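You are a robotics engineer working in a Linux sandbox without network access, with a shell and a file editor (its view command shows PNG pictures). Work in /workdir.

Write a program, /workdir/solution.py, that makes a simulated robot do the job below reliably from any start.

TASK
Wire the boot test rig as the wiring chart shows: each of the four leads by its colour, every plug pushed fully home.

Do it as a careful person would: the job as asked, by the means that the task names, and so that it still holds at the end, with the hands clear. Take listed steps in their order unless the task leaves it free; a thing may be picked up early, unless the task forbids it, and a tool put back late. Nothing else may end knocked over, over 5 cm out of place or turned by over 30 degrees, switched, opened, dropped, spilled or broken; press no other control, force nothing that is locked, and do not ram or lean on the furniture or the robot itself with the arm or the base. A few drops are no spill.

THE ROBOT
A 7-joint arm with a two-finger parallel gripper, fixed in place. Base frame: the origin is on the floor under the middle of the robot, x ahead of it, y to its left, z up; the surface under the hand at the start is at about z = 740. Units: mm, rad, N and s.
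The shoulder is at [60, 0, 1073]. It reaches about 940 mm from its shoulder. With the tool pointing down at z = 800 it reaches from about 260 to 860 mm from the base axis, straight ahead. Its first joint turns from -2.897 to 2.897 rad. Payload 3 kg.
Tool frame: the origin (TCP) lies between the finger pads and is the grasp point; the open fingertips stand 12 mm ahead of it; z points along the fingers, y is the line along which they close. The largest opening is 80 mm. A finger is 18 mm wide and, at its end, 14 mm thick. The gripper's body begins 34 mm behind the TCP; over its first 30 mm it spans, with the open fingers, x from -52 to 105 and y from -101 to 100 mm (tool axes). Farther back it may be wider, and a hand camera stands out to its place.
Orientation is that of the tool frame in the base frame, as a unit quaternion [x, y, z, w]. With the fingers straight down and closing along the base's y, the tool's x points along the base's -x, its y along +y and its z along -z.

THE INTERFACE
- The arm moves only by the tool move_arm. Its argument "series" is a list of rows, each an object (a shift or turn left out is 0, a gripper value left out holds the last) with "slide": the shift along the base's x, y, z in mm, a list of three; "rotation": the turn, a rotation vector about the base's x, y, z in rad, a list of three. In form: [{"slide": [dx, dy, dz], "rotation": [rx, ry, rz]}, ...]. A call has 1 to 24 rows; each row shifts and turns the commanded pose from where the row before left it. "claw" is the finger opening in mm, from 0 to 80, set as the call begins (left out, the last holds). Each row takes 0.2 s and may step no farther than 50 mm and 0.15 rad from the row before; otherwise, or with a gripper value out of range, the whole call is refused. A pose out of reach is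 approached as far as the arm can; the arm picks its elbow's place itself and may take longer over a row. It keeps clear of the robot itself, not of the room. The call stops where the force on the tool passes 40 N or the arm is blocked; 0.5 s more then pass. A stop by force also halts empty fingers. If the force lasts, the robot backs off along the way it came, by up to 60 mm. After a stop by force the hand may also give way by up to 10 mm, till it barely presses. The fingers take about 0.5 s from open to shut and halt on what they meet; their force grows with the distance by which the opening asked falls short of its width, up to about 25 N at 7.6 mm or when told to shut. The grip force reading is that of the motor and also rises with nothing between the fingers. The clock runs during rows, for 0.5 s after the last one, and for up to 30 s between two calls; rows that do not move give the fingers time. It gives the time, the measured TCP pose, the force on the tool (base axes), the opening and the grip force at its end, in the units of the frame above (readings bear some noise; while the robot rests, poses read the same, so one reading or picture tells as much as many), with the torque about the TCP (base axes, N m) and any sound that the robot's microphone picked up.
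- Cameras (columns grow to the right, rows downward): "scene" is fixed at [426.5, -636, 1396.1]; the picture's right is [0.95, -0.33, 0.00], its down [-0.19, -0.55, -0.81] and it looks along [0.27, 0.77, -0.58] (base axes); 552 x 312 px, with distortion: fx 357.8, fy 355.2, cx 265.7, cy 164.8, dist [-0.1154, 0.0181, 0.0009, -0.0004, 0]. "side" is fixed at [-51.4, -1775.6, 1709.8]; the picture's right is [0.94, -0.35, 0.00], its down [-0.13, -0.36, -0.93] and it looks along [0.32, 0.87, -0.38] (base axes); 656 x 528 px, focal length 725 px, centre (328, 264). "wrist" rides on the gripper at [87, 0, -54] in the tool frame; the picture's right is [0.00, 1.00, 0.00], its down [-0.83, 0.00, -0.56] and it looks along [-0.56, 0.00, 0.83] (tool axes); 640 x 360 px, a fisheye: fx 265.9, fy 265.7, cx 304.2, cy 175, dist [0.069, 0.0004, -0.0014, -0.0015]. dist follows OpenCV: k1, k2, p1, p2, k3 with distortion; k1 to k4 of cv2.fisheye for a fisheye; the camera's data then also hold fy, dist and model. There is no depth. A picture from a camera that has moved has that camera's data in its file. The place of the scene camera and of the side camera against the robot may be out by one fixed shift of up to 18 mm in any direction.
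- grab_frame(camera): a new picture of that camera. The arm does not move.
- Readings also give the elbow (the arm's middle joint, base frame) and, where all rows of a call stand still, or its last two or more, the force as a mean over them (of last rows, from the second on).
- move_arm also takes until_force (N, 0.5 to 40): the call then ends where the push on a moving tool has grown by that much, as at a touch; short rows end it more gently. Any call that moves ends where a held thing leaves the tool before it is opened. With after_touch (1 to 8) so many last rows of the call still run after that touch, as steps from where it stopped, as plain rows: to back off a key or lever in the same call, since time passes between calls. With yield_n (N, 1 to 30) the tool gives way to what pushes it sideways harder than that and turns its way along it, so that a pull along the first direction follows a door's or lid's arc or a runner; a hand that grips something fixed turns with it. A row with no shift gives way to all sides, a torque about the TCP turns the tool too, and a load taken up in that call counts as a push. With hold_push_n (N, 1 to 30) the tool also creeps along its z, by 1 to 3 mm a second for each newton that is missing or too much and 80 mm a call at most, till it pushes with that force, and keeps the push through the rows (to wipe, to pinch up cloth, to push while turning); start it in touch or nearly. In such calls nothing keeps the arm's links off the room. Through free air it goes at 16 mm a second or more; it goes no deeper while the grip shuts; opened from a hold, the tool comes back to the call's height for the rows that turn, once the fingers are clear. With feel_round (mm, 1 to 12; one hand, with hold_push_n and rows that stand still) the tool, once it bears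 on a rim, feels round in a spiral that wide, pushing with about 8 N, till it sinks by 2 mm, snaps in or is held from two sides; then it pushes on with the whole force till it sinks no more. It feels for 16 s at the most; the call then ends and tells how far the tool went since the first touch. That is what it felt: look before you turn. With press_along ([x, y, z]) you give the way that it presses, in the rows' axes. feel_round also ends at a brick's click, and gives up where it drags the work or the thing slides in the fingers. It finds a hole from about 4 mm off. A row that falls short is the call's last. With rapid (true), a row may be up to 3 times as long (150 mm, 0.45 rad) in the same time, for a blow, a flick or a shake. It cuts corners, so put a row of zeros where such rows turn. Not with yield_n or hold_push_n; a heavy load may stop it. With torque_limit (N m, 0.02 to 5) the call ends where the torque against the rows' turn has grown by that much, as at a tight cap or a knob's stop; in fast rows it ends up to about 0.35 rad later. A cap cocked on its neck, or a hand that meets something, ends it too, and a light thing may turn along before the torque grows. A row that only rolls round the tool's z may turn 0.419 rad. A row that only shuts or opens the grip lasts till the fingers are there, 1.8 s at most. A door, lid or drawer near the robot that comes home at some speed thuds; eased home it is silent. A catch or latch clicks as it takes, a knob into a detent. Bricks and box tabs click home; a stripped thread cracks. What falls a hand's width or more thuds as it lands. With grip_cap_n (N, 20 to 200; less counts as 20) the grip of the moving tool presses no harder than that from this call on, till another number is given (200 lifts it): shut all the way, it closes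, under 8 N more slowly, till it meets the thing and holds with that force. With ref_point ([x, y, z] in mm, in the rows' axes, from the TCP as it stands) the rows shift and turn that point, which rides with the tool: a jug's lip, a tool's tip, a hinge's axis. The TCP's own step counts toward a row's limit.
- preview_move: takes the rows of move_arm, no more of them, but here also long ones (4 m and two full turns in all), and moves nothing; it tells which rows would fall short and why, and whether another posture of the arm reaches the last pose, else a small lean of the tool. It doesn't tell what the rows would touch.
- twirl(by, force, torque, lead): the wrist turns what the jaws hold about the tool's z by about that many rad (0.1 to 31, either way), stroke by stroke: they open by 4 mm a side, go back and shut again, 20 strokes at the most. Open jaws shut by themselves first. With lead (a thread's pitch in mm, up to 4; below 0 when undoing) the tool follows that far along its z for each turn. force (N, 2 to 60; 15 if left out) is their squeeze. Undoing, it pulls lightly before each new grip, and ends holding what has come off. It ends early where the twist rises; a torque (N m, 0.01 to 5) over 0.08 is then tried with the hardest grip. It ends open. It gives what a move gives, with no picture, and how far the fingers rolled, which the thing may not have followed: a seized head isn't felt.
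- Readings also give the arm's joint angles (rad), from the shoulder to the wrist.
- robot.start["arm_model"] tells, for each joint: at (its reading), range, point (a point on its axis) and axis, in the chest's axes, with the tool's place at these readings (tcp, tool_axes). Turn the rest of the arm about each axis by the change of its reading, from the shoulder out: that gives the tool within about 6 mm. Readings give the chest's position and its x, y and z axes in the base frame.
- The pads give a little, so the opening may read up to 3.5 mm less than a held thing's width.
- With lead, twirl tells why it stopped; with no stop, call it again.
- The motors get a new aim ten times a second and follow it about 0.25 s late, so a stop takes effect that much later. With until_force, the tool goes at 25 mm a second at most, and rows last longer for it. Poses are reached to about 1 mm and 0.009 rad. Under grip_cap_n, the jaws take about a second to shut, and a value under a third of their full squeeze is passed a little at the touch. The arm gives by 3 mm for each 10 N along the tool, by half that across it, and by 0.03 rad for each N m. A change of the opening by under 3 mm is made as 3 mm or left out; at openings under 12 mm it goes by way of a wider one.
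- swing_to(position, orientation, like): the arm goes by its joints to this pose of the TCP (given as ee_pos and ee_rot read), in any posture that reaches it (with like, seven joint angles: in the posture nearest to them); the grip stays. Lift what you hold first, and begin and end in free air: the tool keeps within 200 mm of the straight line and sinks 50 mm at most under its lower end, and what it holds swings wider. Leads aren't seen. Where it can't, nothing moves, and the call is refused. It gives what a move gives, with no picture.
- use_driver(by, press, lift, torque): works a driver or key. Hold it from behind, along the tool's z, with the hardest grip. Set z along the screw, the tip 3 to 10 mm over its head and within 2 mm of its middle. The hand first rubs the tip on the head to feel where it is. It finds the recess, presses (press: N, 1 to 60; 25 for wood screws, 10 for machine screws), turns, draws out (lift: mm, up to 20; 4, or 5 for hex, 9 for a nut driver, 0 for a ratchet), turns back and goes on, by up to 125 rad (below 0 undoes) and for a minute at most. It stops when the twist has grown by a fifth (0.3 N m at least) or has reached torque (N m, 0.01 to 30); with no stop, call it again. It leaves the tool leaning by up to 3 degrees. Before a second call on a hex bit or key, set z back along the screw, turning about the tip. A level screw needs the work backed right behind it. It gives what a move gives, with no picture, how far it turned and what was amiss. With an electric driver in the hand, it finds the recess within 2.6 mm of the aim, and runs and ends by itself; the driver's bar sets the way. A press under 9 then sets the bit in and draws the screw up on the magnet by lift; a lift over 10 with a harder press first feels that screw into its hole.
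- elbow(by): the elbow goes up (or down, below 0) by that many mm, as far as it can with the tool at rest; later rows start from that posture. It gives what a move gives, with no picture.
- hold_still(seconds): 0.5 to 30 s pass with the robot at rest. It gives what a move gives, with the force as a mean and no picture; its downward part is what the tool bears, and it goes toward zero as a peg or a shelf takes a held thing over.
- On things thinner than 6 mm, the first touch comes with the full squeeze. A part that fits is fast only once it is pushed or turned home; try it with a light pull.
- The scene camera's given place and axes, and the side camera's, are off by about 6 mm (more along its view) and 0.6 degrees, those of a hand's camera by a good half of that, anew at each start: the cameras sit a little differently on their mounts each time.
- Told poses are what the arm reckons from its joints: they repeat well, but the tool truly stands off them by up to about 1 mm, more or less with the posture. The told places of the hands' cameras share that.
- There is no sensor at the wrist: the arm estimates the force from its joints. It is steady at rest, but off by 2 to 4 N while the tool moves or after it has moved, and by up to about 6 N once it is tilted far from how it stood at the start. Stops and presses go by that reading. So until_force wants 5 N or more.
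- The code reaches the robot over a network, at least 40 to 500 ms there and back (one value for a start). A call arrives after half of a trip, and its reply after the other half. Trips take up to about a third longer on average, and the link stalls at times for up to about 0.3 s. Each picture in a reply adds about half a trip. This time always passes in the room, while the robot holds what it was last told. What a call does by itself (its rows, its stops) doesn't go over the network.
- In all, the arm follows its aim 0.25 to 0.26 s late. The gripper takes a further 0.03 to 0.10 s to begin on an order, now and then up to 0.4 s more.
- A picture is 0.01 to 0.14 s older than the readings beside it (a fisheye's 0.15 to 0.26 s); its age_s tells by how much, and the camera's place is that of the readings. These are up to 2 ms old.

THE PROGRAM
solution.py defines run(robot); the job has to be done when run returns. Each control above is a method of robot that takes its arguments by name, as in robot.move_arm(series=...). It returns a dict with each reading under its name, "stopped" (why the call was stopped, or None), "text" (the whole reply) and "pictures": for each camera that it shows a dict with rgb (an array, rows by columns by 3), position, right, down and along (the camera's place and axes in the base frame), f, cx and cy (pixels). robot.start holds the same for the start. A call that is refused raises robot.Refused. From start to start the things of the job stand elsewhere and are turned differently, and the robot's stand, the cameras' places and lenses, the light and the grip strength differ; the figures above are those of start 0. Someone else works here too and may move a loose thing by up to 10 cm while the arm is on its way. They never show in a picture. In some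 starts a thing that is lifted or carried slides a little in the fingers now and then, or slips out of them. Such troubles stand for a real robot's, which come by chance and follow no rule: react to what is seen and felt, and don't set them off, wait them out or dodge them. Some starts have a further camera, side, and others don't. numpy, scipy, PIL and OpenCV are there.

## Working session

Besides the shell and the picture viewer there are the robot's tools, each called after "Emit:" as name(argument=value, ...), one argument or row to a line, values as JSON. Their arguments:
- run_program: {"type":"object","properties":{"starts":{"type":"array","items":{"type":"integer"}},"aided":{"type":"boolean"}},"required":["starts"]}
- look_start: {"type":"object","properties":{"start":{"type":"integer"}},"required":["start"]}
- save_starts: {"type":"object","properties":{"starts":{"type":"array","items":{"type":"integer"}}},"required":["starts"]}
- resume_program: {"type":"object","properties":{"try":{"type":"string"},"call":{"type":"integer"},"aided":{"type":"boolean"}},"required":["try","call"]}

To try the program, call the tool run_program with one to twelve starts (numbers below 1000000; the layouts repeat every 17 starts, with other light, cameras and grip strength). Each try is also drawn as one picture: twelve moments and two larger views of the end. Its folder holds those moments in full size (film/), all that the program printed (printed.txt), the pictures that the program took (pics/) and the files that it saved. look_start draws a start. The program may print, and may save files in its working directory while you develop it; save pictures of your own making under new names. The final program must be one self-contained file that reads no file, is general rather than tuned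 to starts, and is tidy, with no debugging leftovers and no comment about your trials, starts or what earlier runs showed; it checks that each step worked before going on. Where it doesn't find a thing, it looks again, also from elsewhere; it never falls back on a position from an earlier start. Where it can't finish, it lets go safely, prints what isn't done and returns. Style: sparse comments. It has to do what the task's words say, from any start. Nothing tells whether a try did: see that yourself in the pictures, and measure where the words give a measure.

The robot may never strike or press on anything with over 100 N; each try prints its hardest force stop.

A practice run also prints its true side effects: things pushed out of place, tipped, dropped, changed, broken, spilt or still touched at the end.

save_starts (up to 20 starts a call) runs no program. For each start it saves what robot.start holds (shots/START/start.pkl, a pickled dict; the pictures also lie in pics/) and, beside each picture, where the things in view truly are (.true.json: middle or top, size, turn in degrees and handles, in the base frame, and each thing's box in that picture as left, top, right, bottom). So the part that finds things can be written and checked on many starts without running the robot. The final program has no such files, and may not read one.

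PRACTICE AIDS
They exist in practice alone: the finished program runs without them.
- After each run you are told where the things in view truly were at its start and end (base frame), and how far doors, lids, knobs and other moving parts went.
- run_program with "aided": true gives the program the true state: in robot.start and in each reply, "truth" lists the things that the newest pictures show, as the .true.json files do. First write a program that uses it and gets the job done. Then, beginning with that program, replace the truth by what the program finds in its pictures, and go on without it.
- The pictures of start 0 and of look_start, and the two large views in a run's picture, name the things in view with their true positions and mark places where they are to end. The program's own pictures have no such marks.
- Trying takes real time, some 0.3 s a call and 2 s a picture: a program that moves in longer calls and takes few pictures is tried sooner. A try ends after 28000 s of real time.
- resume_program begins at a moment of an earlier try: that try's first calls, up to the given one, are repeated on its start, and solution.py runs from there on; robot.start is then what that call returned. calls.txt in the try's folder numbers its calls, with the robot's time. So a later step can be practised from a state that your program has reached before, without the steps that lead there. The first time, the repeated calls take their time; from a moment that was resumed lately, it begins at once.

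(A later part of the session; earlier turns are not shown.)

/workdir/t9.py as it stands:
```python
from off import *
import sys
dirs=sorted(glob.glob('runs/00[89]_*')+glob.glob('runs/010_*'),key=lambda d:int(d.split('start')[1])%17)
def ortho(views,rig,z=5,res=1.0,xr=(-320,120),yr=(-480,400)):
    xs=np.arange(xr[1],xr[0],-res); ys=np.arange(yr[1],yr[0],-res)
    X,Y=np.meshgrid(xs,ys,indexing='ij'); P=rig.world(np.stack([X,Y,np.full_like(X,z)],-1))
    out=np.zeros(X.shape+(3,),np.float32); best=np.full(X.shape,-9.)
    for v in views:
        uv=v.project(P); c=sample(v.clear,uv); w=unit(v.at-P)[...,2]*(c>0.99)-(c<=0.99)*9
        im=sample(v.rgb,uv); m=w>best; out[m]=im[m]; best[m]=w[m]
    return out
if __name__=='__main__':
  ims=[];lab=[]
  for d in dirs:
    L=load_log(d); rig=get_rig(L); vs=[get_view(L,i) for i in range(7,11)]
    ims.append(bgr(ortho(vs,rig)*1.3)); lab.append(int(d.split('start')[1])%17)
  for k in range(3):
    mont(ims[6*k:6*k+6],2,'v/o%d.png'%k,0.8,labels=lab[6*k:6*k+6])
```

```bash
cd /workdir && cat src/e_job.py src/z_dev.py
```

```text
# How far a wired lead's loop stands out from the panels, with room to spare.
LOOP_DEPTH = 150.0
# Where the plugs of a loose lead wait so that they can't be dragged under a loop.
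PARKED = -205.0
CABLE_WIDTH = 3.8
STATIONS = [(-150, -430), (-150, -200), (-150, 20), (-150, 260), (-320, 260), (-320, -70), (-320, -400)]


def finger_room(top, filled, xy, yaw, width, reach):
    """Whether the table is bare where the fingers come down on both sides of something that wide."""
    u, v = np.meshgrid(np.arange(-11, 13, 2.0), np.arange(width / 2 + 4, width / 2 + reach, 1.5))
    spots = np.stack([np.append(u, u), np.append(v, -v)], -1) @ frame(yaw)[:2, :2].T + xy
    return top.read(filled, spots).sum() < 3


def overlap(colour, points):
    """How far these points have to go back to be clear of that colour's loop."""
    left, right = (SOCKETS[name][1] for name in CHART[colour])
    x, y = np.atleast_2d(points).T
    return max(np.max(x[(y < left + 40) & (y > right - 40)], initial=-1e3) + LOOP_DEPTH, 0)


class Job:
    """Chooses and makes one step after another, each from fresh pictures."""

    def __init__(self, hand):
        self.hand = hand
        self.top = self.hanging = None
        self.leads = {}
        self.expected = {}
        # Failed attempts at each socket, and steps since the last plug went in.
        self.setbacks = dict.fromkeys(SOCKETS, 0)
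        self.idle = 0
        self.chance = np.random.default_rng(0)

    def open_sockets(self, colour):
        return [name for name in CHART[colour] if name not in self.hand.seated]

    def with_open(self, count):
        return [colour for colour in CHART if len(self.open_sockets(colour)) == count]

    def under_loops(self, points):
        return max((overlap(colour, points) for colour in self.with_open(0)), default=0)

    def whim(self):
        """A cost that grows while nothing is gained, so that the same move isn't made over and over."""
        return 25 * max(self.idle - 3, 0) * self.chance.random()

    def observe(self, colours):
        """Looks where the leads are expected, and then all over until each is seen whole."""
        self.top = top = TopView(self.hand.rig, (-470, -640), (110, 500), 1.0)
        stations, self.leads = list(STATIONS), {}
        while missing := [c for c in colours if c not in self.leads or not self.leads[c].whole]:
            hints = [c for c in missing if c in self.expected]
            if hints:
                spot = self.expected.pop(min(hints, key=lambda c: abs(self.expected[c][1] - self.hand.at[1])))
            elif stations:
                spot = stations.pop(np.linalg.norm(stations - self.hand.at[:2], axis=1).argmin())
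            else:
                break
            top.add(self.hand.look_at(spot, 260))
            self.leads = {c: Lead(top, c, len(self.open_sockets(c))) for c in colours}
            for lead in self.leads.values():
                # From far to one side the picture is too coarse to go by.
                lead.whole = lead.whole and np.percentile(top.read(top.sums[0], lead.line), 15) > 1e-4
        self.leads = {c: lead for c, lead in self.leads.items() if lead.line is not None}
        self.hanging = np.zeros_like(top.seen)
        for colour in self.with_open(0):
            left, right = (SOCKETS[name][1] for name in CHART[colour])
            region = (top.xy[..., 0] > -LOOP_DEPTH) & (top.xy[..., 1] < left + 25) & (top.xy[..., 1] > right - 25)
            self.hanging |= ndimage.maximum_filter(top.filled([colour]), 25) | (region & ~top.seen)
        for colour, lead in self.leads.items():
            self.expected[colour] = (lead.line.min(0) + lead.line.max(0)) / 2 - [15, 0]

    def can_take(self, top, filled, plug, socket):
        width, spot, lean = PLUGS[plug.colour].width, grip_spot(plug), lean_for(socket)
        level = np.ptp(top.floor(spot, plug.yaw, width / 2 + 10)[1:]) == 0
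        return (level and finger_room(top, filled, spot, plug.yaw, width, 19)
                and self.hand.fits((*spot, tip_drop(lean)), plug.yaw, lean, width + 10, 4))

    def anchor(self, colour):
        """Where a lead's seated plug is, or None."""
        return next((np.array([-15, SOCKETS[name][1]]) for name in CHART[colour] if name in self.hand.seated), None)

    def body_grips(self, plug):
        """Holds on a plug; at a pinch the fingers may land on a loose cable."""
        width = PLUGS[plug.colour].width
        for harmless in ([], self.with_open(2)):
            filled = self.top.filled(CHART, harmless)
            for along in (0, 7, -7):
                xy = plug.at + along * heading(plug.yaw)[:2]
                if finger_room(self.top, filled, xy, plug.yaw, width, 21):
                    floor = self.top.floor(xy, plug.yaw, width / 2 + 18).max()
                    yield Grip(xy, plug.yaw, width, width + 14, floor, LENGTHS[plug.colour] - 40)

    def cable_grips(self, lead, order):
        filled, anchor, tether = self.top.filled(CHART), self.anchor(lead.colour), np.inf
        for i in order:
            xy, way = lead.line[i], lead.line[i + 4] - lead.line[i - 4]
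            yaw = np.arctan2(way[1], way[0])
            if anchor is not None:
                first, last = np.linalg.norm(lead.line[[0, -1]] - anchor, axis=1)
                tether = min(first + 2 * i, last + 2 * (len(lead.line) - i), LENGTHS[lead.colour] - 2 * i * len(lead.plugs)) - 35
            for opening in (32, 18):
                floors = self.top.floor(xy, yaw, opening / 2 + 13)
                if floors[0] == floors.max() and finger_room(self.top, filled, xy, yaw, 6, opening / 2 + 12):
                    yield Grip(xy, yaw, CABLE_WIDTH, opening, floors[0], tether)
                    break

    def try_tow(self, lead, grip, goal, turn, lift):
        """Makes the move, with the hand either way round; False if it can't be made safely."""
        anchor, path = self.anchor(lead.colour), np.linspace(grip.xy, goal, 40)
        if anchor is not None and np.linalg.norm(goal - anchor) > grip.tether:
            return False
        if self.top.read(self.hanging, path).any():
            if not any(lead.hidden_by(colour).any() for colour in self.with_open(0)):
                lift = 50
            elif self.idle < 6:
                return False
        for start in sorted(wrap(grip.yaw + np.array([0, np.pi])), key=lambda a: abs(a + turn / 2 - 0.3)):
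            poses = itertools.product([(grip.xy, start), (goal, start + turn)], (12, 85))
            if abs(start + turn) < 3 and all(self.hand.fits((*xy, z), yaw, 0.0, grip.opening) for (xy, yaw), z in poses):
                dbg("   TOW", grip.xy, np.degrees(start), grip.width, grip.opening, goal, np.degrees(turn), lift)
                self.expected[lead.colour] += (goal - grip.xy) * (0.8 if anchor is None else 0.4)
                self.hand.tow(grip, start, goal, start + turn, lift)
                return True
        return False

    def pull_back(self, lead, to):
        """Draws a loose lead away from the panels by the middle of its cable, till all of it is that far back."""
        count, by = len(lead.line), max(lead.line[:, 0].max() - to, 40)
        room = ndimage.distance_transform_edt(~self.top.filled([c for c in CHART if c != lead.colour]))
        home = np.mean([SOCKETS[name][1] for name in CHART[lead.colour]]) - lead.line[:, 1].mean()

        def cost(shift):
            crowding = np.maximum(40 - self.top.read(room, lead.line[[0, -1]] + shift, 40), 0).sum()
            return 2 * (by + shift[0]) + crowding + 0.3 * abs(shift[1]) + 0.2 * abs(shift[1] - home) + self.whim()

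        order = sorted(range(22, count - 22, 3), key=lambda i: abs(i - count / 2) + self.whim() / 2)
        for grip in self.cable_grips(lead, order):
            back = min(by, 440 + grip.xy[0])
            shifts = [back * np.array([-a, b]) for a in (1, 0.8, 0.6) for b in (0, -0.25, 0.25, -0.5, 0.5)]
            if any(shift[0] < -20 and self.try_tow(lead, grip, grip.xy + shift, 0.0, 5)
                   for shift in sorted(shifts, key=cost)):
                dbg("   PULL", lead.colour, by)
                return True
        return False

    def free_places(self, lead, plug, socket):
        """Places where a plug could lie and be taken from, the handiest first."""
        side = 1 if socket == CHART[lead.colour][0] else -1
        anchor = self.anchor(lead.colour)
        mate = next((p.at for p in lead.plugs if p is not plug), plug.at - [0, 100 * side]) if anchor is None else anchor
        options = []
        for at in map(np.array, itertools.product(range(-270, -70, 15), range(-480, 380, 15))):
            span = np.linalg.norm(at - mate)
            excess = max(span - LENGTHS[lead.colour] + 130, 0)
            if side * (at - mate)[1] > 60 and (anchor is None or not excess) and self.under_loops(at) == 0:
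                cost = np.linalg.norm(at - plug.at) + 0.7 * np.linalg.norm(at - [-110, SOCKETS[socket][1]])
                # The cable's spring splays a plug the more, the farther it lies from its mate.
                splay = side * np.radians(np.clip(0.4 * (span - 100), 0, 60))
                options.append((cost + excess + self.whim(), *at, splay))
        filled = self.top.filled([c for c in CHART if c != lead.colour]) | ~self.top.seen
        near = ndimage.maximum_filter(filled, 15)
        for _, x, y, yaw in sorted(options):
            place = Plug(lead.colour, (x, y), yaw, 0)
            bed = place.at + np.linspace(-40, 30, 15)[:, None] * heading(yaw)[:2]
            if np.linalg.norm(place.at - plug.at) > 30 and not self.top.read(near, bed).any():
                turned = [Plug(lead.colour, place.at - [10, 0], yaw + turn, 0) for turn in (-0.3, 0.3)]
                if all(self.can_take(self.top, filled, p, socket) for p in (place, *turned)):
                    yield place

    def shift_plug(self, lead, plug, socket):
        """Moves a plug that can't be taken to a better place, by its body or else by the cable."""
        order = np.arange(22, min(len(lead.line) - 5, 100), 3)
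        order = order if plug is lead.plugs[0] else len(lead.line) - 1 - order
        grips = [*itertools.islice(self.body_grips(plug), 2), *self.cable_grips(lead, order)]
        if self.setbacks[socket] > 3:
            grips = [grips[i] for i in self.chance.permutation(len(grips))]
        places = list(itertools.islice(self.free_places(lead, plug, socket), 6))
        for grip, place in itertools.product(grips, places):
            turn = wrap(place.yaw - plug.yaw) if np.linalg.norm(grip.xy - plug.at) < 70 else 0.0
            if self.try_tow(lead, grip, place.at + frame(turn)[:2, :2] @ (grip.xy - plug.at), turn, 20):
                return dbg("   SHIFT", lead.colour, place.at, np.degrees(place.yaw))
        # Failing that, the plug is fed back along its own cable, or towards the robot.
        for by, way, grip in itertools.product((60, 40, 25, 15), (heading(plug.yaw)[:2], np.array([1, 0])), grips):
            if self.try_tow(lead, grip, grip.xy - by * way, 0.0, 3):
                return dbg("   FEED", lead.colour, by)
        raise Trouble(f"no room to move the {lead.colour} plug")

    def next_lead(self):
        """A lead that lies on top, those in the middle of the mat first."""
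        def rank(lead):
            others = [o for o in self.leads.values() if o is not lead]
            return (sum(lead.is_under(o) for o in others), lead.colour in ("black", "yellow"),
                    sum(overlap(lead.colour, o.line) > 0 for o in others))
        return min(self.leads.values(), key=rank)

    def ends(self, lead):
        """The plugs with their sockets, first the one whose move disturbs the other least."""
        if len(lead.plugs) == 1:
            leftmost = lead.plugs[0].at[1] > lead.line[-1, 1]
            return [(lead.plugs[0], self.open_sockets(lead.colour)[0 if leftmost else -1])]
        plugs, sockets = lead.left_to_right(), CHART[lead.colour]
        spreads = [(SOCKETS[sockets[i]][1] - plugs[1 - i].at[1]) * (1, -1)[i] for i in (0, 1)]
        uncrossed = [i for i in np.argsort(spreads) if spreads[i] > 55] or [np.argmax(spreads)]
        return [(plugs[i], sockets[i]) for i in uncrossed]

    def plug_in(self, lead, plug, socket):
        hand, lean = self.hand, lean_for(socket)
        top = TopView(hand.rig, plug.at - 75, plug.at + 75, 0.5).add(hand.look_at(plug.at, 165))
        found = [p for p in top.plugs(lead.colour) if np.linalg.norm(p.at - plug.at) < 18]
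        if not found or abs(wrap(found[0].yaw - plug.yaw)) > 0.5:
            raise Trouble(f"the {lead.colour} plug is no longer where it was seen")
        if not self.can_take(top, top.filled(CHART), found[0], socket):
            return self.shift_plug(lead, plug, socket)
        dbg("   TAKE", lead.colour, found[0].at, np.degrees(found[0].yaw), found[0].score, "to", socket)
        hand.take(found[0], lean, top.floor(grip_spot(found[0]), found[0].yaw, PLUGS[lead.colour].width / 2 + 17).max())
        self.expected[lead.colour] = (self.expected[lead.colour] + [-150, SOCKETS[socket][1]]) / 2
        try:
            # A tip that lies under the edge of a loop is drawn clear before it is lifted.
            if 0 < (back := self.under_loops(plug.at + 26 * heading(plug.yaw)[:2])) < 45:
                hand.arm.shift(3 * UP - back * hand.ahead, step=15)
            hand.insert(lead.colour, socket)
        except Trouble:
            if hand.arm.opening > 1:
                hand.lay(next(self.free_places(lead, plug, socket), plug), lean)
            raise
        self.idle = 0

    def wire_end(self, lead):
        """Plugs in an end of the lead, or moves one so that it can be taken next time."""
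        ends, filled = self.ends(lead), self.top.filled(CHART)
        ready = [(p, s) for p, s in ends if self.setbacks[s] % 3 < 2 and self.can_take(self.top, filled, p, s)]
        plug, socket = (ready or ends)[0]
        self.setbacks[socket] += 1
        if ready:
            self.plug_in(lead, plug, socket)
        else:
            self.shift_plug(lead, plug, socket)
            self.setbacks[socket] += -self.setbacks[socket] % 3

    def step(self):
        self.idle += 1
        self.observe(self.with_open(1) or self.with_open(2))
        dbg("STATE t", self.hand.arm.reading["time"], len(self.hand.seated), {c[0]: ([(*p.at.round().astype(int).tolist(), round(np.degrees(p.yaw)), round(float(p.score), 2)) for p in l.plugs], 2 * len(l.line), bool(l.whole)) for c, l in self.leads.items()})
        if not self.leads:
            raise Trouble("no loose lead is seen")
        lead = self.next_lead()
        if (self.idle < 6 or self.idle % 3 == 0) and any(self.pull_back(*pull) for pull in self.pulls(lead)):
            return
        if not lead.plugs:
            raise Trouble(f"no plug of the {lead.colour} lead is seen")
        self.wire_end(lead)

    def pulls(self, lead):
        """The leads that should be drawn back before this one goes on, and how far."""
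        if self.anchor(lead.colour) is not None:
            if not lead.plugs:
                yield lead, 0
            return
        for other in self.leads.values():
            if other is not lead and overlap(lead.colour, other.line) > 0:
                yield other, PARKED
        if self.under_loops(lead.line) > 0:
            yield lead, PARKED
        if not lead.whole:
            yield lead, -120
            return
        # The plug that waits gets dragged towards its socket, and has to stay within the hand's reach.
        first, socket = self.ends(lead)[0]
        x, y = next(p.at for p in lead.plugs if p is not first)
        goal = next(SOCKETS[name][1] for name in CHART[lead.colour] if name != socket)
        if self.under_loops(np.linspace((x + 35, y), (x + 35, goal), 20)) > 0:
            yield lead, PARKED
        if x > -70 or first.at[0] > -45:
            yield lead, -115

    def inspect(self):
        """Looks at each seated plug; one in doubt is pressed again, and a socket found empty counts as open."""
        hand = self.hand
        for colour, socket in sorted(((c, s) for c in CHART for s in CHART[c] if s in hand.seated),
                                     key=lambda end: SOCKETS[end[1]][1]):
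            gap = stands_out(hand.look_at_socket(socket), hand.rig, colour, socket)
            if gap is None or gap > 2:
                dbg("   CHECK", socket, gap)
                if not hand.press_home(colour, socket, min(gap or 0, PLUGS[colour].pin)):
                    hand.seated.remove(socket)

    def work(self):
        """True once every plug is in and has been seen to be."""
        arm = self.hand.arm
        for _ in range(70):
            try:
                if arm.popped or not self.with_open(1) + self.with_open(2):
                    arm.popped = False
                    self.inspect()
                    if len(self.with_open(0)) == len(CHART) and not arm.popped:
                        return True
                elif self.idle > 9:
                    break
                else:
                    self.step()
            except Trouble as trouble:
                dbg("   TROUBLE", trouble)
        return False


def run(robot):
    arm = Arm(robot)
    rig = find_rig(arm)
    _EXTRA['rig'] = (rig.origin, rig.yaw, rig.sockets, arm.mount)
    job = Job(Hand(arm, rig))
    print(job.work(), len(job.hand.seated))


# ---- development wrapper ----
import pickle as _pk, time as _tm, traceback as _tb
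_LOG = []
def dbg(*a):
    with open('out.txt', 'a') as f:
        f.write(' '.join(str(np.round(x, 2)) if isinstance(x, (np.ndarray, float, np.floating)) else str(x) for x in a) + '\n')
_look, _send = Arm.look, Arm.send
def _dlook(self):
    r = self.robot.grab_frame(camera="wrist")
    p = dict(r["pictures"]["wrist"])
    v = View(p, self.at, self.axes, self.opening, self.mount)
    v.index = len(_LOG)
    v.truth = r.get('truth')
    p['rgb'] = cv2.imencode('.png', np.ascontiguousarray(p['rgb']))[1]
    _LOG.append(dict(pic=p, at=self.at, axes=self.axes, opening=self.opening, mount=self.mount.copy(), truth=r.get('truth'), time=self.reading['time']))
    dbg('      look', v.index)
    return v
def _dsend(self, rows, **o):
    ok = _send(self, rows, **o)
    l = self.reading
    extra = [x[:75] for x in l['text'].split('\n') if not x.startswith(('time', 'ee_', 'wrist_force', 'moment', 'gripper_', 'joint', 'elbow', 'chest', 'mean', 'stops so'))]
    e = Rotation.from_matrix(self.axes * [-1, 1, -1]).as_euler('ZYX', degrees=True).round(0)
    dbg('      move t', l['time'], l['ee_pos'], e * [1, -1, 1], 'F', l['wrist_force'], 'w', l['gripper_width'], l['gripper_force'], ok, {k: v for k, v in o.items() if k != 'press_along'}, extra, 'q', np.array(l['joint angles']).round(1).tolist())
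    return ok
_swing = Arm.swing
def _dswing(self, at, axes):
    ok = _swing(self, at, axes)
    dbg('      swing t', self.reading['time'], self.reading['ee_pos'], ok, 'q', np.array(self.reading['joint angles']).round(1).tolist())
    return ok
Arm.look, Arm.send, Arm.swing = _dlook, _dsend, _dswing
_run = run
_EXTRA = {}
def run(robot):
    t = _tm.time()
    try:
        _run(robot)
    except Exception:
        dbg(_tb.format_exc())
        raise
    finally:
        _pk.dump(dict(views=_LOG, **_EXTRA), open('log.pkl', 'wb'))
        dbg('real', _tm.time() - t, 'cpu', _tm.process_time())
```

```bash
cd /workdir && cat src/b_rig.py src/c_see.py
```

```text
PAD_CORNER = np.array([7.5, 10.0, -3.9])


class Rig:
    """The place of the row of instruments and of each socket."""

    def __init__(self, origin, yaw):
        self.origin, self.yaw = np.asarray(origin, float), yaw
        self.sockets = {name: self.world((0, y, SOCKET_HEIGHT)) for name, (_, y, _) in SOCKETS.items()}

    def world(self, points):
        return self.origin + np.asarray(points, float) @ frame(self.yaw).T

    def local(self, points):
        return (np.asarray(points, float) - self.origin) @ frame(self.yaw)

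    def housings(self, margin):
        """The lowest and highest corner of each instrument, in the rig's frame."""
        return [(np.array([0, y - width / 2, 0]) - margin, np.array([depth, y + width / 2, height]) + margin)
                for y, width, height, depth, _ in UNITS.values()]


def panel_samples():
    points, colours = [], []
    for owner, y, colour in SOCKETS.values():
        for a in np.arange(6) * np.pi / 3:
            points += [(0, y + r * np.cos(a), SOCKET_HEIGHT + 0.9 * r * np.sin(a)) for r in (6, 14)]
            colours += [colour, UNITS[owner][4]]
    for middle, width, _, _, colour in UNITS.values():
        for y in middle + np.linspace(-1, 1, 7) * (width / 2 - 6):
            points += [(0, y, 7), (0, y, 58), (-9, y, 0)]
            colours += [colour, colour, np.multiply(MAT_COLOUR, 1.15)]
    return np.array(points, float), tint(colours)


def rig_mismatch(view, image, places):
    points, colours = panel_samples()
    costs = []
    for chunk in np.array_split(places, len(places) // 1000 + 1):
        x, y, yaw = chunk.T
        c, s = np.cos(yaw)[:, None], np.sin(yaw)[:, None]
        world = np.stack([x[:, None] + c * points[:, 0] - s * points[:, 1],
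                          y[:, None] + s * points[:, 0] + c * points[:, 1],
                          np.broadcast_to(MAT_LEVEL + points[:, 2], (len(x), len(points)))], -1)
        error = sample(image, view.project(world), 9.0) - colours
        error[..., 2] -= np.clip(np.median(error[..., 2], axis=1), -0.4, 0.4)[:, None]
        costs.append(np.minimum(np.linalg.norm(error, axis=-1), 0.7).mean(1))
    return np.concatenate(costs)


def spot_rig(view):
    """The row's rough place, from the colours of its panels."""
    image = tint(view.rgb)
    image[view.clear == 0] = 9.0
    ranges = [np.arange(560, 960, 12), np.arange(-250, 550, 16), np.radians(np.arange(-12, 13, 4))]
    for steps in ((3, 4, 0.017), (1, 1.3, 0.005), None):
        places = np.array(list(itertools.product(*ranges)))
        costs = rig_mismatch(view, image, places)
        best = places[costs.argmin()]
        if steps:
            ranges = [b + s * np.arange(-5, 6) for b, s in zip(best, steps)]
    return Rig((best[0], best[1], MAT_LEVEL), best[2]), costs.min()


def socket_pixel(view, rig, name, reach):
    """Where the picture shows the middle of a socket, or None."""
    owner, _, colour = SOCKETS[name]
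    middle, pitch = rig.sockets[name], 0.4
    sight = middle - view.at
    if unit(sight) @ heading(rig.yaw) < 0.42 or np.linalg.norm(sight) > 380:
        return None
    across = heading(rig.yaw + np.pi / 2)
    size = 30 + int(reach / pitch)
    down, side = np.mgrid[-size:size + 1, -size:size + 1] * pitch
    uv = view.project(middle + side[..., None] * across + down[..., None] * UP)
    if sample(view.clear, uv[size - 30:size + 31:5, size - 30:size + 31:5]).min() < 1:
        return None
    v, u = np.abs(np.mgrid[-29:30, -29:30] * pitch)
    if "USB" in name:
        outer, inner = np.maximum(u - 10, v - 6), np.maximum(u - 6.7, v - 3.1)
    else:
        outer, inner = np.hypot(u, v) - 8.5, np.hypot(u, v) - 2.3
    model = np.array(UNITS[owner][4], float)
    for edge, paint in ((outer, colour), (inner, (25, 28, 28))):
        cover = np.clip(0.5 - edge / 1.2, 0, 1)[..., None]
        model = model * (1 - cover) + cover * np.array(paint)
    match = cv2.matchTemplate(np.sqrt(sample(view.rgb, uv)), np.sqrt(model).astype(np.float32), cv2.TM_CCOEFF_NORMED)
    row, col = np.unravel_index(match.argmax(), match.shape)
    if match[row, col] < 0.7 or not (0 < row < len(match) - 1 and 0 < col < len(match) - 1):
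        return None
    peak = [i + 0.5 * (a - c) / (a - 2 * b + c) - (len(match) - 1) / 2
            for i, (a, b, c) in ((col, match[row, col - 1:col + 2]), (row, match[row - 1:row + 2, col]))]
    return view.project(middle + pitch * (peak[0] * across + peak[1] * UP))


def pad_corner(view, side):
    """The corner where a dark pad meets its light finger, as a point in space."""
    corner = (PAD_CORNER + [0, view.opening / 2, 0]) * [1, side, 1] + [0, 0.5, 0]
    return view.tool_at + view.tool @ corner


def pad_pixel(view, image, side):
    corner = pad_corner(view, side)
    middle = view.project(corner)
    light, dark = [], []
    for way in (-view.tool[:, 0], view.tool[:, 2]):
        edge = view.project(corner + np.linspace(1.5, 13, 14)[:, None] * way)
        normal = unit(edge[-1] - edge[0])[::-1] * [1, -1]
        normal *= np.sign(normal[0]) * side
        light.append(edge + 1.3 * normal)
        dark.append(edge - 1.3 * normal)
    best = np.zeros(2)
    for reach, step in ((30, 1), (1, 0.1)):
        shifts = best + box_points((-reach, -reach), (reach, reach), int(2 * reach / step) + 1)
        bright, dim = (sample(image, np.array(p) + shifts[:, None, None]) for p in (light, dark))
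        best = shifts[np.sqrt(np.maximum(bright - dim, 0)).mean(-1).prod(-1).argmax()]
    return middle + best


def refine_rig(rig, views, mount):
    """Fits the sockets and the camera's seat on the hand to all the views together."""
    names, told = list(SOCKETS), mount
    drawn = np.array([(0, SOCKETS[n][1], SOCKET_HEIGHT) for n in names], float)
    image = cv2.GaussianBlur(np.mean([view.rgb.mean(-1) for view in views], axis=0), (0, 0), 0.7)
    pads = np.array([pad_pixel(views[0], image, side) for side in (1, -1)])
    corners = np.array([pad_corner(views[0], side) for side in (1, -1)])
    for reach in (20, 4):
        seen = []
        for view in views:
            found = {i: socket_pixel(view, rig, n, reach) for i, n in enumerate(names)}
            found = {i: uv for i, uv in found.items() if uv is not None}
            if found:
                seen.append((view, list(found), np.array(list(found.values()))))
        counts = np.bincount([i for _, which, _ in seen for i in which], minlength=len(names))
        if (counts >= 2).sum() < (6 if reach > 4 else len(names)):
            raise Trouble("too few sockets seen")

        def unpack(p):
            return p[6:9] + (drawn + p[10:40].reshape(-1, 3)) @ frame(p[9]).T

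        def errors(p):
            points, out = unpack(p), [(p[:6] - told) / [3, 3, 6, 0.006, 0.006, 0.006], p[10:40] / 0.4]
            views[0].remount(p[:6])
            miss = (views[0].project(corners) - pads).ravel() / 0.6
            out.append(miss / (1 + (miss / 3) ** 2) ** 0.25)
            for (view, which, uv), wobble in zip(seen, p[40:].reshape(-1, 6)):
                view.remount(p[:6] + wobble)
                miss = (view.project(points[which]) - uv).ravel() / 0.25
                out += [miss / (1 + (miss / 3) ** 2) ** 0.25, wobble[:3] / 0.35, wobble[3:] / 0.001]
            return np.concatenate(out)

        start = np.concatenate([mount, rig.origin, [rig.yaw], np.zeros(30 + 6 * len(seen))])
        fit = least_squares(errors, start, x_scale="jac", max_nfev=25).x
        mount, rig = fit[:6], Rig(fit[6:9], fit[9])
        rig.sockets = dict(zip(names, unpack(fit)))
        for view in views:
            view.remount(mount)
    return rig, mount


def find_rig(arm):
    # Hand places in the rig's frame, with heading and pitch in degrees.
    close_ups = [(-95, 250, 120, -10, 20), (-80, 215, 115, 18, 22), (-65, 150, 160, 0, 0), (-80, 40, 110, -20, 26),
                 (-85, -60, 125, 20, 18), (-65, -250, 160, 0, 0), (-80, -290, 115, -20, 22), (-90, -370, 120, 15, 20)]
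    for x, y, z in ((480, 120, 1000), (440, 280, 1040), (440, -60, 1040), (520, 120, 960)):
        arm.through([(np.array([*arm.aim_at[:2], max(arm.aim_at[2], 960)]), None),
                     (np.array([x, y, z], float), tool_axes(0, np.radians(18)))], claw=80.0)
        rig, mismatch = spot_rig(arm.look())
        if mismatch > 0.47:
            continue
        views = []
        for *at, yaw, pitch in close_ups:
            arm.go(rig.world(at), tool_axes(rig.yaw + np.radians(yaw), np.radians(pitch)), rest=2)
            views.append(arm.look())
        try:
            rig, arm.mount = refine_rig(rig, views, arm.mount)
            return rig
        except Trouble as trouble:
            print(trouble)
    raise Trouble("the instruments were not found")


class Plug:
    """A loose plug: the middle of its body and its heading, in the rig's frame."""

    def __init__(self, colour, at, yaw, score):
        self.colour, self.at, self.yaw, self.score = colour, np.asarray(at, float), yaw, score


def greenness(rgb):
    c = np.log(np.asarray(rgb, np.float32) + 4)
    return c[..., 1] - (c[..., 0] + c[..., 2]) / 2


def blur(image, sigma):
    return cv2.GaussianBlur(image, (0, 0), sigma)


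def lead_cover(image, valid, step):
    """How much of each cell of a top view is covered by each lead's colour, and where the mat is."""
    filler = blur(image * valid[..., None], 12 / step) / (blur(valid, 12 / step)[..., None] + 1e-6)
    filled = np.where(valid[..., None] > 0, image, filler)
    ground = cv2.medianBlur(np.clip(filled, 0, 255).astype(np.uint8), int(22 / step) * 2 + 1).astype(np.float32)
    mat = np.clip((greenness(ground) - 0.08) / 0.16, 0, 1)[..., None]
    expected = mat * np.float32(MAT_COLOUR) + (1 - mat) * np.float32(TABLE_COLOUR)
    colour = blur(filled, 0.6 / step) / blur((ground + 1) / expected, 3 / step)
    change = colour - expected
    paints = [np.float32(c) for c in (*LEAD_COLOURS.values(), BLACK_SHEEN, MAT_COLOUR)] + [0.87 * expected]
    amounts, misses = [], []
    for paint in paints:
        way = paint - expected
        amount = np.clip((change * way).sum(-1) / ((way ** 2).sum(-1) + 1), 0, 1.3)
        amounts.append(np.minimum(amount, 1))
        misses.append(np.linalg.norm(change - amount[..., None] * way, axis=-1))
    misses = np.array(misses)
    odds = np.exp((misses.min(0) - misses) / 2)
    red, dark, yellow, white, sheen = (np.array(amounts) * odds / odds.sum(0))[:5]
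    # Shadows on the mat stay green, black does not; the other leads' shaded flanks are left out.
    mat = mat[..., 0]
    grey = np.clip((0.27 - greenness(colour)) / 0.14, 0, 1)
    black = np.clip((dark + sheen - 0.35) / 0.55, 0, 1) * (1 - mat + mat * grey)
    neutral = (np.ptp(colour, axis=-1) < 0.3 * colour.mean(-1)) & (colour.mean(-1) < 125)
    black = np.maximum(black, np.minimum(ndimage.grey_closing(black, int(3 / step) * 2 + 1), grey * mat * neutral))
    red, yellow, white = np.array([red, yellow, white]) * (1 - black)
    flanks = ndimage.maximum_filter(red + yellow + white, int(2.5 / step) * 2 + 1)
    return np.array([red, black * np.clip(1.7 - 2.5 * flanks, 0, 1), yellow, white]), mat


class TopView:
    """What some views show of a part of the table, as a grid in the rig's frame."""

    def __init__(self, rig, lo, hi, step, height=4.0):
        self.rig, self.lo, self.step = rig, np.asarray(lo, float), step
        x, y = np.meshgrid(*(np.arange(a, b, step) for a, b in zip(lo, hi)), indexing="ij")
        self.xy = np.stack([x, y], -1)
        self.points = rig.world(np.stack([x, y, np.full_like(x, height)], -1)).astype(np.float32)
        self.sums = np.zeros((len(LEAD_COLOURS) + 2, *x.shape), np.float32)
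        self.blend()

    def blend(self):
        self.seen = self.sums[0] > 1e-9
        self.mat, *cover = self.sums[1:] / (self.sums[0] + 1e-12)
        self.cover = dict(zip(LEAD_COLOURS, cover))

    def add(self, view):
        clear = view.clear.copy()
        for box in self.rig.housings(1.5):
            view.outline(clear, self.rig.world(box_points(*box, 5)), 0)
        sight = view.at - self.points
        steep = unit(sight)[..., 2] > 0.6
        for part in ndimage.find_objects(steep.astype(int)):
            uv, sight = view.project(self.points[part]), sight[part]
            valid = ((sample(clear, uv) > 0.99) & steep[part]).astype(np.float32)
            cover, mat = lead_cover(sample(view.rgb, uv), valid, self.step)
            inset = np.minimum(ndimage.distance_transform_edt(valid) * self.step / 15, 1)
            weight = inset * (100 * sight[..., 2] / (sight ** 2).sum(-1)) ** 6
            self.sums[(..., *part)] += np.array([np.ones_like(mat), mat, *cover]) * weight
        self.blend()
        return self

    def read(self, layer, xy, outside=0.0):
        return sample(layer.astype(np.float32), ((xy[..., :2] - self.lo) / self.step)[..., ::-1], outside)

    def filled(self, colours, bodies_only=()):
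        """Where leads of these colours lie; of some, the cable can be left out."""
        cover = [ndimage.grey_opening(self.cover[c], int(7 / self.step)) if c in bodies_only else self.cover[c]
                 for c in colours]
        return sum(cover) > 0.6

    def floor(self, xy, yaw, reach):
        """The height of the mat or the table: under a spot, and under the fingers on either side of it."""
        spots = np.array([[(u, side * reach) for u in (-9, 0, 9)] for side in (0, 1, -1)]) @ frame(yaw)[:2, :2].T + xy
        return np.where(self.read(self.mat, spots).max(1) > 0.5, 0.0, -MAT_THICKNESS)

    def plug_fit(self, colour, at, yaw):
        """Near 1 where a plug of that colour lies so; both arguments may be arrays."""
        front, side = PLUGS[colour].length / 2, PLUGS[colour].width / 2
        zones = [(0.2, (-front - 26, -0.7), (-front - 2, 0.7)), (-0.3, (front + 13, -1.5), (front + 22, 1.5))]
        for s in (1, -1):
            zones += [(0.3, (1 - front, s * side * 0.5), (front - 1, s * (side - 0.5))),
                      (-0.3, (-front, s * (side + 1)), (front, s * (side + 3.5))),
                      (0.1, (front - 5, s * side * 0.5), (front, s * (side - 1))),
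                      (-0.1, (front, s * side * 0.5), (front + 5, s * (side - 1))),
                      (-0.08, (-front - 7, s * (side - 0.7)), (-front, s * side))]
        c, s = np.cos(yaw)[..., None], np.sin(yaw)[..., None]
        score = 0
        for weight, lo, hi in zones:
            u, v = np.array(list(itertools.product(np.linspace(lo[0], hi[0], 8), np.linspace(lo[1], hi[1], 4)))).T
            xy = at[..., None, :] + np.stack([c * u - s * v, s * u + c * v], -1)
            score = score + weight * self.read(self.cover[colour], xy).mean(-1)
        return score

    def plugs(self, colour):
        """The plugs of one colour, the surest first."""
        thick = blur(self.cover[colour], PLUGS[colour].width / 3 / self.step)
        peaks = (thick == ndimage.maximum_filter(thick, int(9 / self.step))) & (thick > 0.4)
        found = []
        for at in self.xy[peaks][np.argsort(-thick[peaks])[:12]]:
            poses = np.array([(*(at + d * heading(yaw)[:2]), yaw)
                              for yaw in np.radians(np.arange(-180, 180, 10)) for d in range(-12, 13, 4)])
            for size in (2.0, 2.0, 1.0, 1.0, 0.5, 0.25, 0.0):
                scores = self.plug_fit(colour, poses[:, :2], poses[:, 2])
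                best = poses[scores.argmax()]
                poses = best + box_points((-1, -1, -0.04), (1, 1, 0.04), 5) * size
            # A bend in the cable goes on ahead; a plug ends there.
            ahead = best[:2] + 32 * np.array([heading(best[2] + a)[:2] for a in np.linspace(-1.3, 1.3, 40)])
            score = scores.max() - 0.18 * self.read(self.cover[colour], ahead).max()
            found.append(Plug(colour, best[:2], wrap(best[2]), score))
        kept = []
        for plug in sorted(found, key=lambda p: -p.score):
            if plug.score > 0.4 and all(np.linalg.norm(plug.at - k.at) > 30 or np.abs((plug.at - k.at) @ heading(k.yaw + np.pi / 2)[:2]) > 9 for k in kept):
                kept.append(plug)
        return kept

    def trace(self, colour, plugs):
        """The run of a lead from end to end, a point each 2 mm; None if it isn't seen."""
        skip = round(2 / self.step)
        own = blur(self.cover[colour], 1 / self.step)[::skip, ::skip]
        other = sum(c for name, c in self.cover.items() if name != colour)[::skip, ::skip]
        gap = ndimage.distance_transform_edt(own < 0.35) * 2
        inside = (gap <= 4) | ((gap <= 18) & ndimage.binary_dilation(other > 0.3))
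        parts, count = ndimage.label(inside, np.ones((3, 3)))
        sizes = np.bincount(parts[own > 0.35], minlength=count + 1)
        if sizes.max() < 60:
            return None
        ends = [tuple(np.round((p.at - self.lo) / 2).astype(int)) for p in plugs]
        inside = (parts == (parts[ends[0]] if ends else sizes.argmax())) if len(ends) < 2 else gap < 40
        number = np.cumsum(inside).reshape(inside.shape) - 1
        cells = np.argwhere(inside)
        toll = (1 / (0.05 + np.maximum(own, 0.3 * other) ** 2))[inside]
        links = []
        for way in ((0, 1), (1, 0), (1, 1), (1, -1)):
            near = np.clip(cells + way, 0, np.array(inside.shape) - 1)
            a = np.flatnonzero(inside[tuple(near.T)])
            b = number[tuple(near[a].T)]
            links.append((a, b, (toll[a] + toll[b]) * np.hypot(*way)))
        a, b, cost = map(np.concatenate, zip(*links))
        graph = sparse.csr_matrix((cost, (a, b)), (len(cells),) * 2)

        def farthest(node):
            far, before = dijkstra(graph, False, node, return_predecessors=True)
            return np.where((own[inside] > 0.35) & np.isfinite(far), far, -1).argmax(), before

        first = number[ends[0]] if ends else farthest(own[inside].argmax())[0]
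        last, before = farthest(first)
        path = [number[ends[1]] if len(ends) > 1 else last]
        while before[path[-1]] >= 0:
            path.append(before[path[-1]])
        if path[-1] != first or len(path) < 15:
            return None
        line = ndimage.gaussian_filter1d(self.lo + 2.0 * cells[path[::-1]], 2, axis=0, mode="nearest")
        along = np.append(0, np.cumsum(np.linalg.norm(np.diff(line, axis=0), axis=1)))
        return np.stack([np.interp(np.arange(0, along[-1], 2), along, c) for c in line.T], -1)


class Lead:
    """A lead with one or two loose ends, as a top view shows it."""

    def __init__(self, top, colour, ends):
        self.top, self.colour = top, colour
        found = top.plugs(colour)[:4]
        shortest = LENGTHS[colour] - 30 if ends == 2 else 130
        for self.plugs in itertools.combinations(found, ends):
            self.line = top.trace(colour, self.plugs)
            self.whole = self.line is not None and shortest < 2 * len(self.line) < LENGTHS[colour] + 70 - 20 * ends
            if self.whole:
                return
        self.plugs = [p for p in found[:1] if p.score > 0.5]
        self.line, self.whole = top.trace(colour, self.plugs), False

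    def is_under(self, other):
        """Whether the other lead hides this one where their runs meet."""
        meeting = np.linalg.norm(self.line[:, None] - other.line, axis=-1).min(1) < 5
        return (meeting & self.hidden_by(other.colour)).any()

    def hidden_by(self, colour):
        return self.top.read(self.top.cover[colour] - self.top.cover[self.colour], self.line) > 0.3

    def left_to_right(self):
        """The two plugs in the order that leaves no twist in the loop."""
        way = np.diff(self.line[::4], axis=0)
        first, last = self.plugs
        angles = np.unwrap([first.yaw + np.pi, *np.arctan2(way[:, 1], way[:, 0]), last.yaw])
        return self.plugs if angles[-1] - angles[0] + first.yaw - last.yaw > 0 else self.plugs[::-1]


def stands_out(view, rig, colour, socket):
    """How far the plug in a socket is from home, by the step at its rear; None if there is none."""
    y, step = rig.local(rig.sockets[socket])[1], 0.5
    top = TopView(rig, (-110, y - 50), (0, y + 50), step, SOCKET_HEIGHT).add(view)
    x = np.arange(-50, -16, step)
    spots = np.stack(np.meshgrid(x, y + np.arange(-13, 13, step), indexing="ij"), -1)
    width = np.convolve(top.read(top.cover[colour], spots).sum(1) * step, np.ones(8) / 8, "valid")
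    rear = (width[8:] - width[:-8]).argmax() + 8
    dbg("   GAP", socket, SEATED_REAR - x[rear], width[rear], width[rear - 8])
    if 0.7 < width[rear] / PLUGS[colour].width < 1.4 and width[rear - 8] < 0.8 * width[rear]:
        return SEATED_REAR - x[rear]
    return None
```

```bash
cd /workdir && cat t19.py ins.py st.sh tv.py; ls runs/015 runs/015/* | head -40
```

```text
# TAKE estimates against truth
from t9 import *
import re
E=[]; ims=[]; lab=[]
for d in sorted(glob.glob('runs/%s*'%sys.argv[1])):
    L=load_log(d); rig=get_rig(L); lines=open(d+'/out.txt').read().split('\n')
    for k,l in enumerate(lines):
        if l.startswith('      look'): last=int(l.split()[1])
        m=re.match(r'   TAKE (\w+) \[(.*)\] (\S+) (\S+) to (.*)',l)
        if not m: continue
        at=np.array(m[2].split(),float); yaw=float(m[3]); v=get_view(L,last)
        res=next(x for x in lines[k:] if 'INSERT' in x or 'TROUBLE' in x); ok='True' in res
        ts=[t for t in v.truth if t['name']==m[1]+' plug']
        if not ts: continue
        t=min(ts,key=lambda t:np.linalg.norm(rig.local(t['centre'])[:2]-at)); c=rig.local(t['centre'])
        e=(at-c[:2])@frame(np.radians(yaw))[:2,:2]; dy=(yaw-t['yaw']-90+180)%360-180
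        E.append((*e,c[2],dy,ok))
        if not ok:
            print(d[5:],m[1],m[5],'err',e.round(1),'z %.1f dyaw %.1f'%(c[2],dy),t.get('size'),res[-40:])
            from tv import mosaic
            ims.append(mosaic(L,rig,[last],at-75,at+75,0.5)); lab.append(d[9:]+' '+m[5])
E=np.array(E); g=E[E[:,4]>0]; print(len(g),g.mean(0).round(1),g.std(0).round(1),np.abs(g).max(0).round(1))
mont(ims,4,'v/tv.png',1.0,labels=lab)
import re,glob,sys,collections,numpy as np
D=collections.defaultdict(list)
for f in sorted(sum((glob.glob('runs/%s*/out.txt'%a) for a in sys.argv[1:]),[])):
    for l in open(f):
        m=re.match(r'   (INSERT|FEEL) \w+ (.*) (True|False) \[(.*)\]',l)
        if m:
            v=np.array(m[4].split(),float)
            if m[1]=='INSERT' and m[3]=='True': D[m[2]].append(v)
            else: print(f[5:-8],m[1],m[2],m[3],v.round(1))
for k,v in D.items(): v=np.array(v); print('%-11s'%k,len(v),v.mean(0).round(1),v.min(0).round(1),v.max(0).round(1))
#!/bin/bash
# brief log of runs: st.sh 013 [width]
for d in /workdir/runs/$1*; do echo "== ${d##*/} $(cat $d/printed.txt | tail -3 | tr '\n' ' ') $(tail -1 $d/out.txt)"; if [ -n "$2" ]; then grep -v '^      \|^   touch \|^real' $d/out.txt | cut -c1-${2}; else grep 'TROUBLE\|FEEL\|SHIFT\|Error\|CHECK\|pop' $d/out.txt | cut -c1-120; fi; done
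# tv.py run view_indices... : ortho mosaics of views
from t9 import *
def mosaic(L,rig,idx,lo=(-470,-640),hi=(110,500),step=1.0,h=4.):
    x,y=np.meshgrid(np.arange(lo[0],hi[0],step),np.arange(lo[1],hi[1],step),indexing='ij')
    P=rig.world(np.stack([x,y,np.full_like(x,h)],-1)); acc=0;W=1e-12
    for i in idx:
        v=get_view(L,i); uv=v.project(P); s=v.at-P
        w=(sample(v.clear,uv)>0.99)*(unit(s)[...,2]>0.4)*(100*s[...,2]/(s**2).sum(-1))**6
        acc=acc+sample(v.rgb,uv)*w[...,None]; W=W+w
    return bgr(up(acc/W[...,None]*1.3))
if __name__=='__main__':
    ims=[];lab=[]
    for a in sys.argv[1:]:
        d,ii=a.split(':'); L=load_log(glob.glob('runs/'+d)[0]); rig=get_rig(L); n=len(L['views'])
        ims.append(mosaic(L,rig,[int(i)%n for i in ii.split(',')])); lab.append(a)
    mont(ims,2 if len(ims)>1 else 1,'v/tv.png',0.75 if len(ims)>1 else 1.2,labels=lab)ls: cannot access 'runs/015': No such file or directory
ls: cannot access 'runs/015/*': No such file or directory
```

```bash
cd /workdir && ls runs | tail -30; python3 ins.py 014 015; python3 t19.py 015
```

```text
010_start31
010_start32
010_start33
011_start1
011_start10
012_start16
013_start0
013_start1
013_start4
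013_start9
014_start0
014_start1
014_start2
014_start3
014_start4
014_start5
014_start6
014_start9
015_start10
015_start11
015_start12
015_start13
015_start14
015_start15
015_start16
015_start4
015_start6
015_start7
015_start8
015_start9
014_start0 INSERT meter V False [-2.4 -1.6 -1.6]
014_start0 FEEL meter V False [ 2.7  0.8 -5.2]
014_start0 INSERT boot USB False [0.6 1.  0.1]
014_start0 FEEL boot USB True [9.4 0.3 0.2]
014_start0 INSERT boot IN+ False [-1.8 -0.5 -3.4]
014_start0 FEEL boot IN+ True [15.7  0.   2.7]
014_start2 INSERT supply - False [-3.3 -0.  -0.3]
014_start2 FEEL supply - True [10.9  0.4  0.8]
014_start3 INSERT supply - False [ 3.5 -0.1  0.3]
014_start3 FEEL supply - True [11.3 -0.2  2.2]
014_start6 INSERT boot IN- False [ 5.   0.  -1.9]
014_start6 FEEL boot IN- True [11.9 -0.6  2.4]
014_start9 INSERT meter V False [ 7.3  0.1 -0.8]
014_start9 FEEL meter V False [8.2 0.2 2.3]
014_start9 INSERT meter V False [11.1  0.7  0. ]
014_start9 FEEL meter V True [12.5  0.2  0.5]
015_start10 INSERT boot IN+ False [ 7.7  0.  -0.8]
015_start10 FEEL boot IN+ False [ 8.3 -0.3  1.9]
015_start10 INSERT supply + False [8.1 0.4 0.1]
015_start10 FEEL supply + True [15.  -0.1  1.5]
015_start12 INSERT supply - False [-10.3   0.4  -0.5]
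015_start12 FEEL supply - False [-6.3  1.4 -5.4]
015_start14 INSERT supply - False [ 6.7  0.3 -0.9]
015_start14 FEEL supply - False [ 7.1 -0.5  2.1]
015_start14 INSERT meter V False [ 6.5 -0.1 -0.6]
015_start14 FEEL meter V False [10.  -0.4  0.6]
015_start14 INSERT meter V False [ 7.6  0.1 -0.9]
015_start14 FEEL meter V False [8.  0.3 0.9]
015_start15 INSERT boot IN+ False [ 7.9  0.  -0.7]
015_start15 FEEL boot IN+ True [10.8 -0.5  0.9]
015_start16 INSERT supply + False [8.  0.4 0.3]
015_start16 FEEL supply + False [ 9.7 -0.7  2.5]
015_start6 INSERT boot USB False [ 2.8 -0.5 -2.3]
015_start6 FEEL boot USB False [ 6.6 -1.3  5. ]
015_start6 INSERT meter V False [ 5.   0.2 -1.3]
015_start6 FEEL meter V False [ 7.4 -0.1  0.7]
015_start7 INSERT boot IN- False [ 8.2 -0.1 -0.4]
015_start7 FEEL boot IN- False [ 6.8 -0.6  2.7]
015_start8 INSERT supply + False [ 6.5  0.1 -0.2]
015_start8 FEEL supply + True [13.  -0.1  0.7]
boot IN-    19 [11.4  0.1 -0.1] [ 9.5 -0.2 -1.2] [12.4  0.5  0.6]
supply -    18 [11.3  0.   0.1] [ 9.3 -0.4 -0.5] [12.7  0.3  0.6]
boot SENSE  20 [11.9  0.  -0.3] [10.9 -0.3 -2.5] [12.7  0.3  0.6]
meter V     19 [11.4  0.2  0. ] [ 9.7 -0.1 -0.5] [12.8  0.4  0.4]
dock USB    19 [ 9.6 -0.1 -0.1] [ 8.8 -0.4 -1. ] [10.6  0.2  0.4]
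supply +    17 [12.  -0.   0.2] [10.3 -0.3 -0.4] [13.   0.4  0.7]
boot USB    18 [ 9.2  0.1 -0.2] [ 8.1 -0.2 -1.5] [10.3  0.6  0.5]
boot IN+    17 [11.7  0.1 -0.1] [10.7 -0.4 -0.9] [13.7  0.5  0.5]
015_start10 red boot IN+ err [-1.6  0.4] z 2.9 dyaw -0.4 [11.0, 11.0, 53.0] T red boot IN+ False [ 7.72  0.03 -0.8 ]
015_start10 red supply + err [-1.5  0. ] z 4.9 dyaw 0.6 [11.0, 11.0, 53.0] SERT red supply + False [8.08 0.38 0.13]
015_start12 black supply - err [-9.9  0.7] z 5.1 dyaw -2.0 [11.0, 11.0, 53.0] ck supply - False [-10.3    0.38  -0.49]
015_start14 black supply - err [-1.  -0.7] z 4.9 dyaw -0.2 [11.0, 11.0, 53.0] black supply - False [ 6.7   0.32 -0.94]
015_start14 yellow meter V err [-1.8  1. ] z 4.9 dyaw -0.3 [11.0, 11.0, 53.0] yellow meter V False [ 6.49 -0.07 -0.64]
015_start14 yellow meter V err [-1.3  0.9] z 4.9 dyaw -0.2 [11.0, 11.0, 53.0] yellow meter V False [ 7.59  0.13 -0.94]
015_start15 red boot IN+ err [-1.5 -0.2] z 6.3 dyaw -0.7 [11.0, 11.0, 53.0] T red boot IN+ False [ 7.86  0.02 -0.7 ]
015_start16 red supply + err [-1.  -0.3] z 6.0 dyaw 1.0 [11.0, 11.0, 53.0] SERT red supply + False [7.98 0.42 0.34]
015_start6 white boot USB err [ 1.9 -1. ] z 3.9 dyaw -0.0 [16.0, 9.0, 48.0] white boot USB False [ 2.8  -0.48 -2.33]
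015_start6 yellow meter V err [-1.8  1. ] z 4.9 dyaw 0.6 [11.0, 11.0, 53.0] yellow meter V False [ 4.95  0.23 -1.34]
015_start7 black boot IN- err [-2.6  0.8] z 5.0 dyaw -0.7 [11.0, 11.0, 53.0] black boot IN- False [ 8.18 -0.09 -0.37]
015_start8 red supply + err [-0.7  0.7] z 5.2 dyaw 0.3 [11.0, 11.0, 53.0] T red supply + False [ 6.49  0.1  -0.21]
93 [-0.6  0.2  4.9 -0.   1. ] [1.6 0.6 0.8 0.7 0. ] [3.5 1.7 6.3 1.7 1. ]
```

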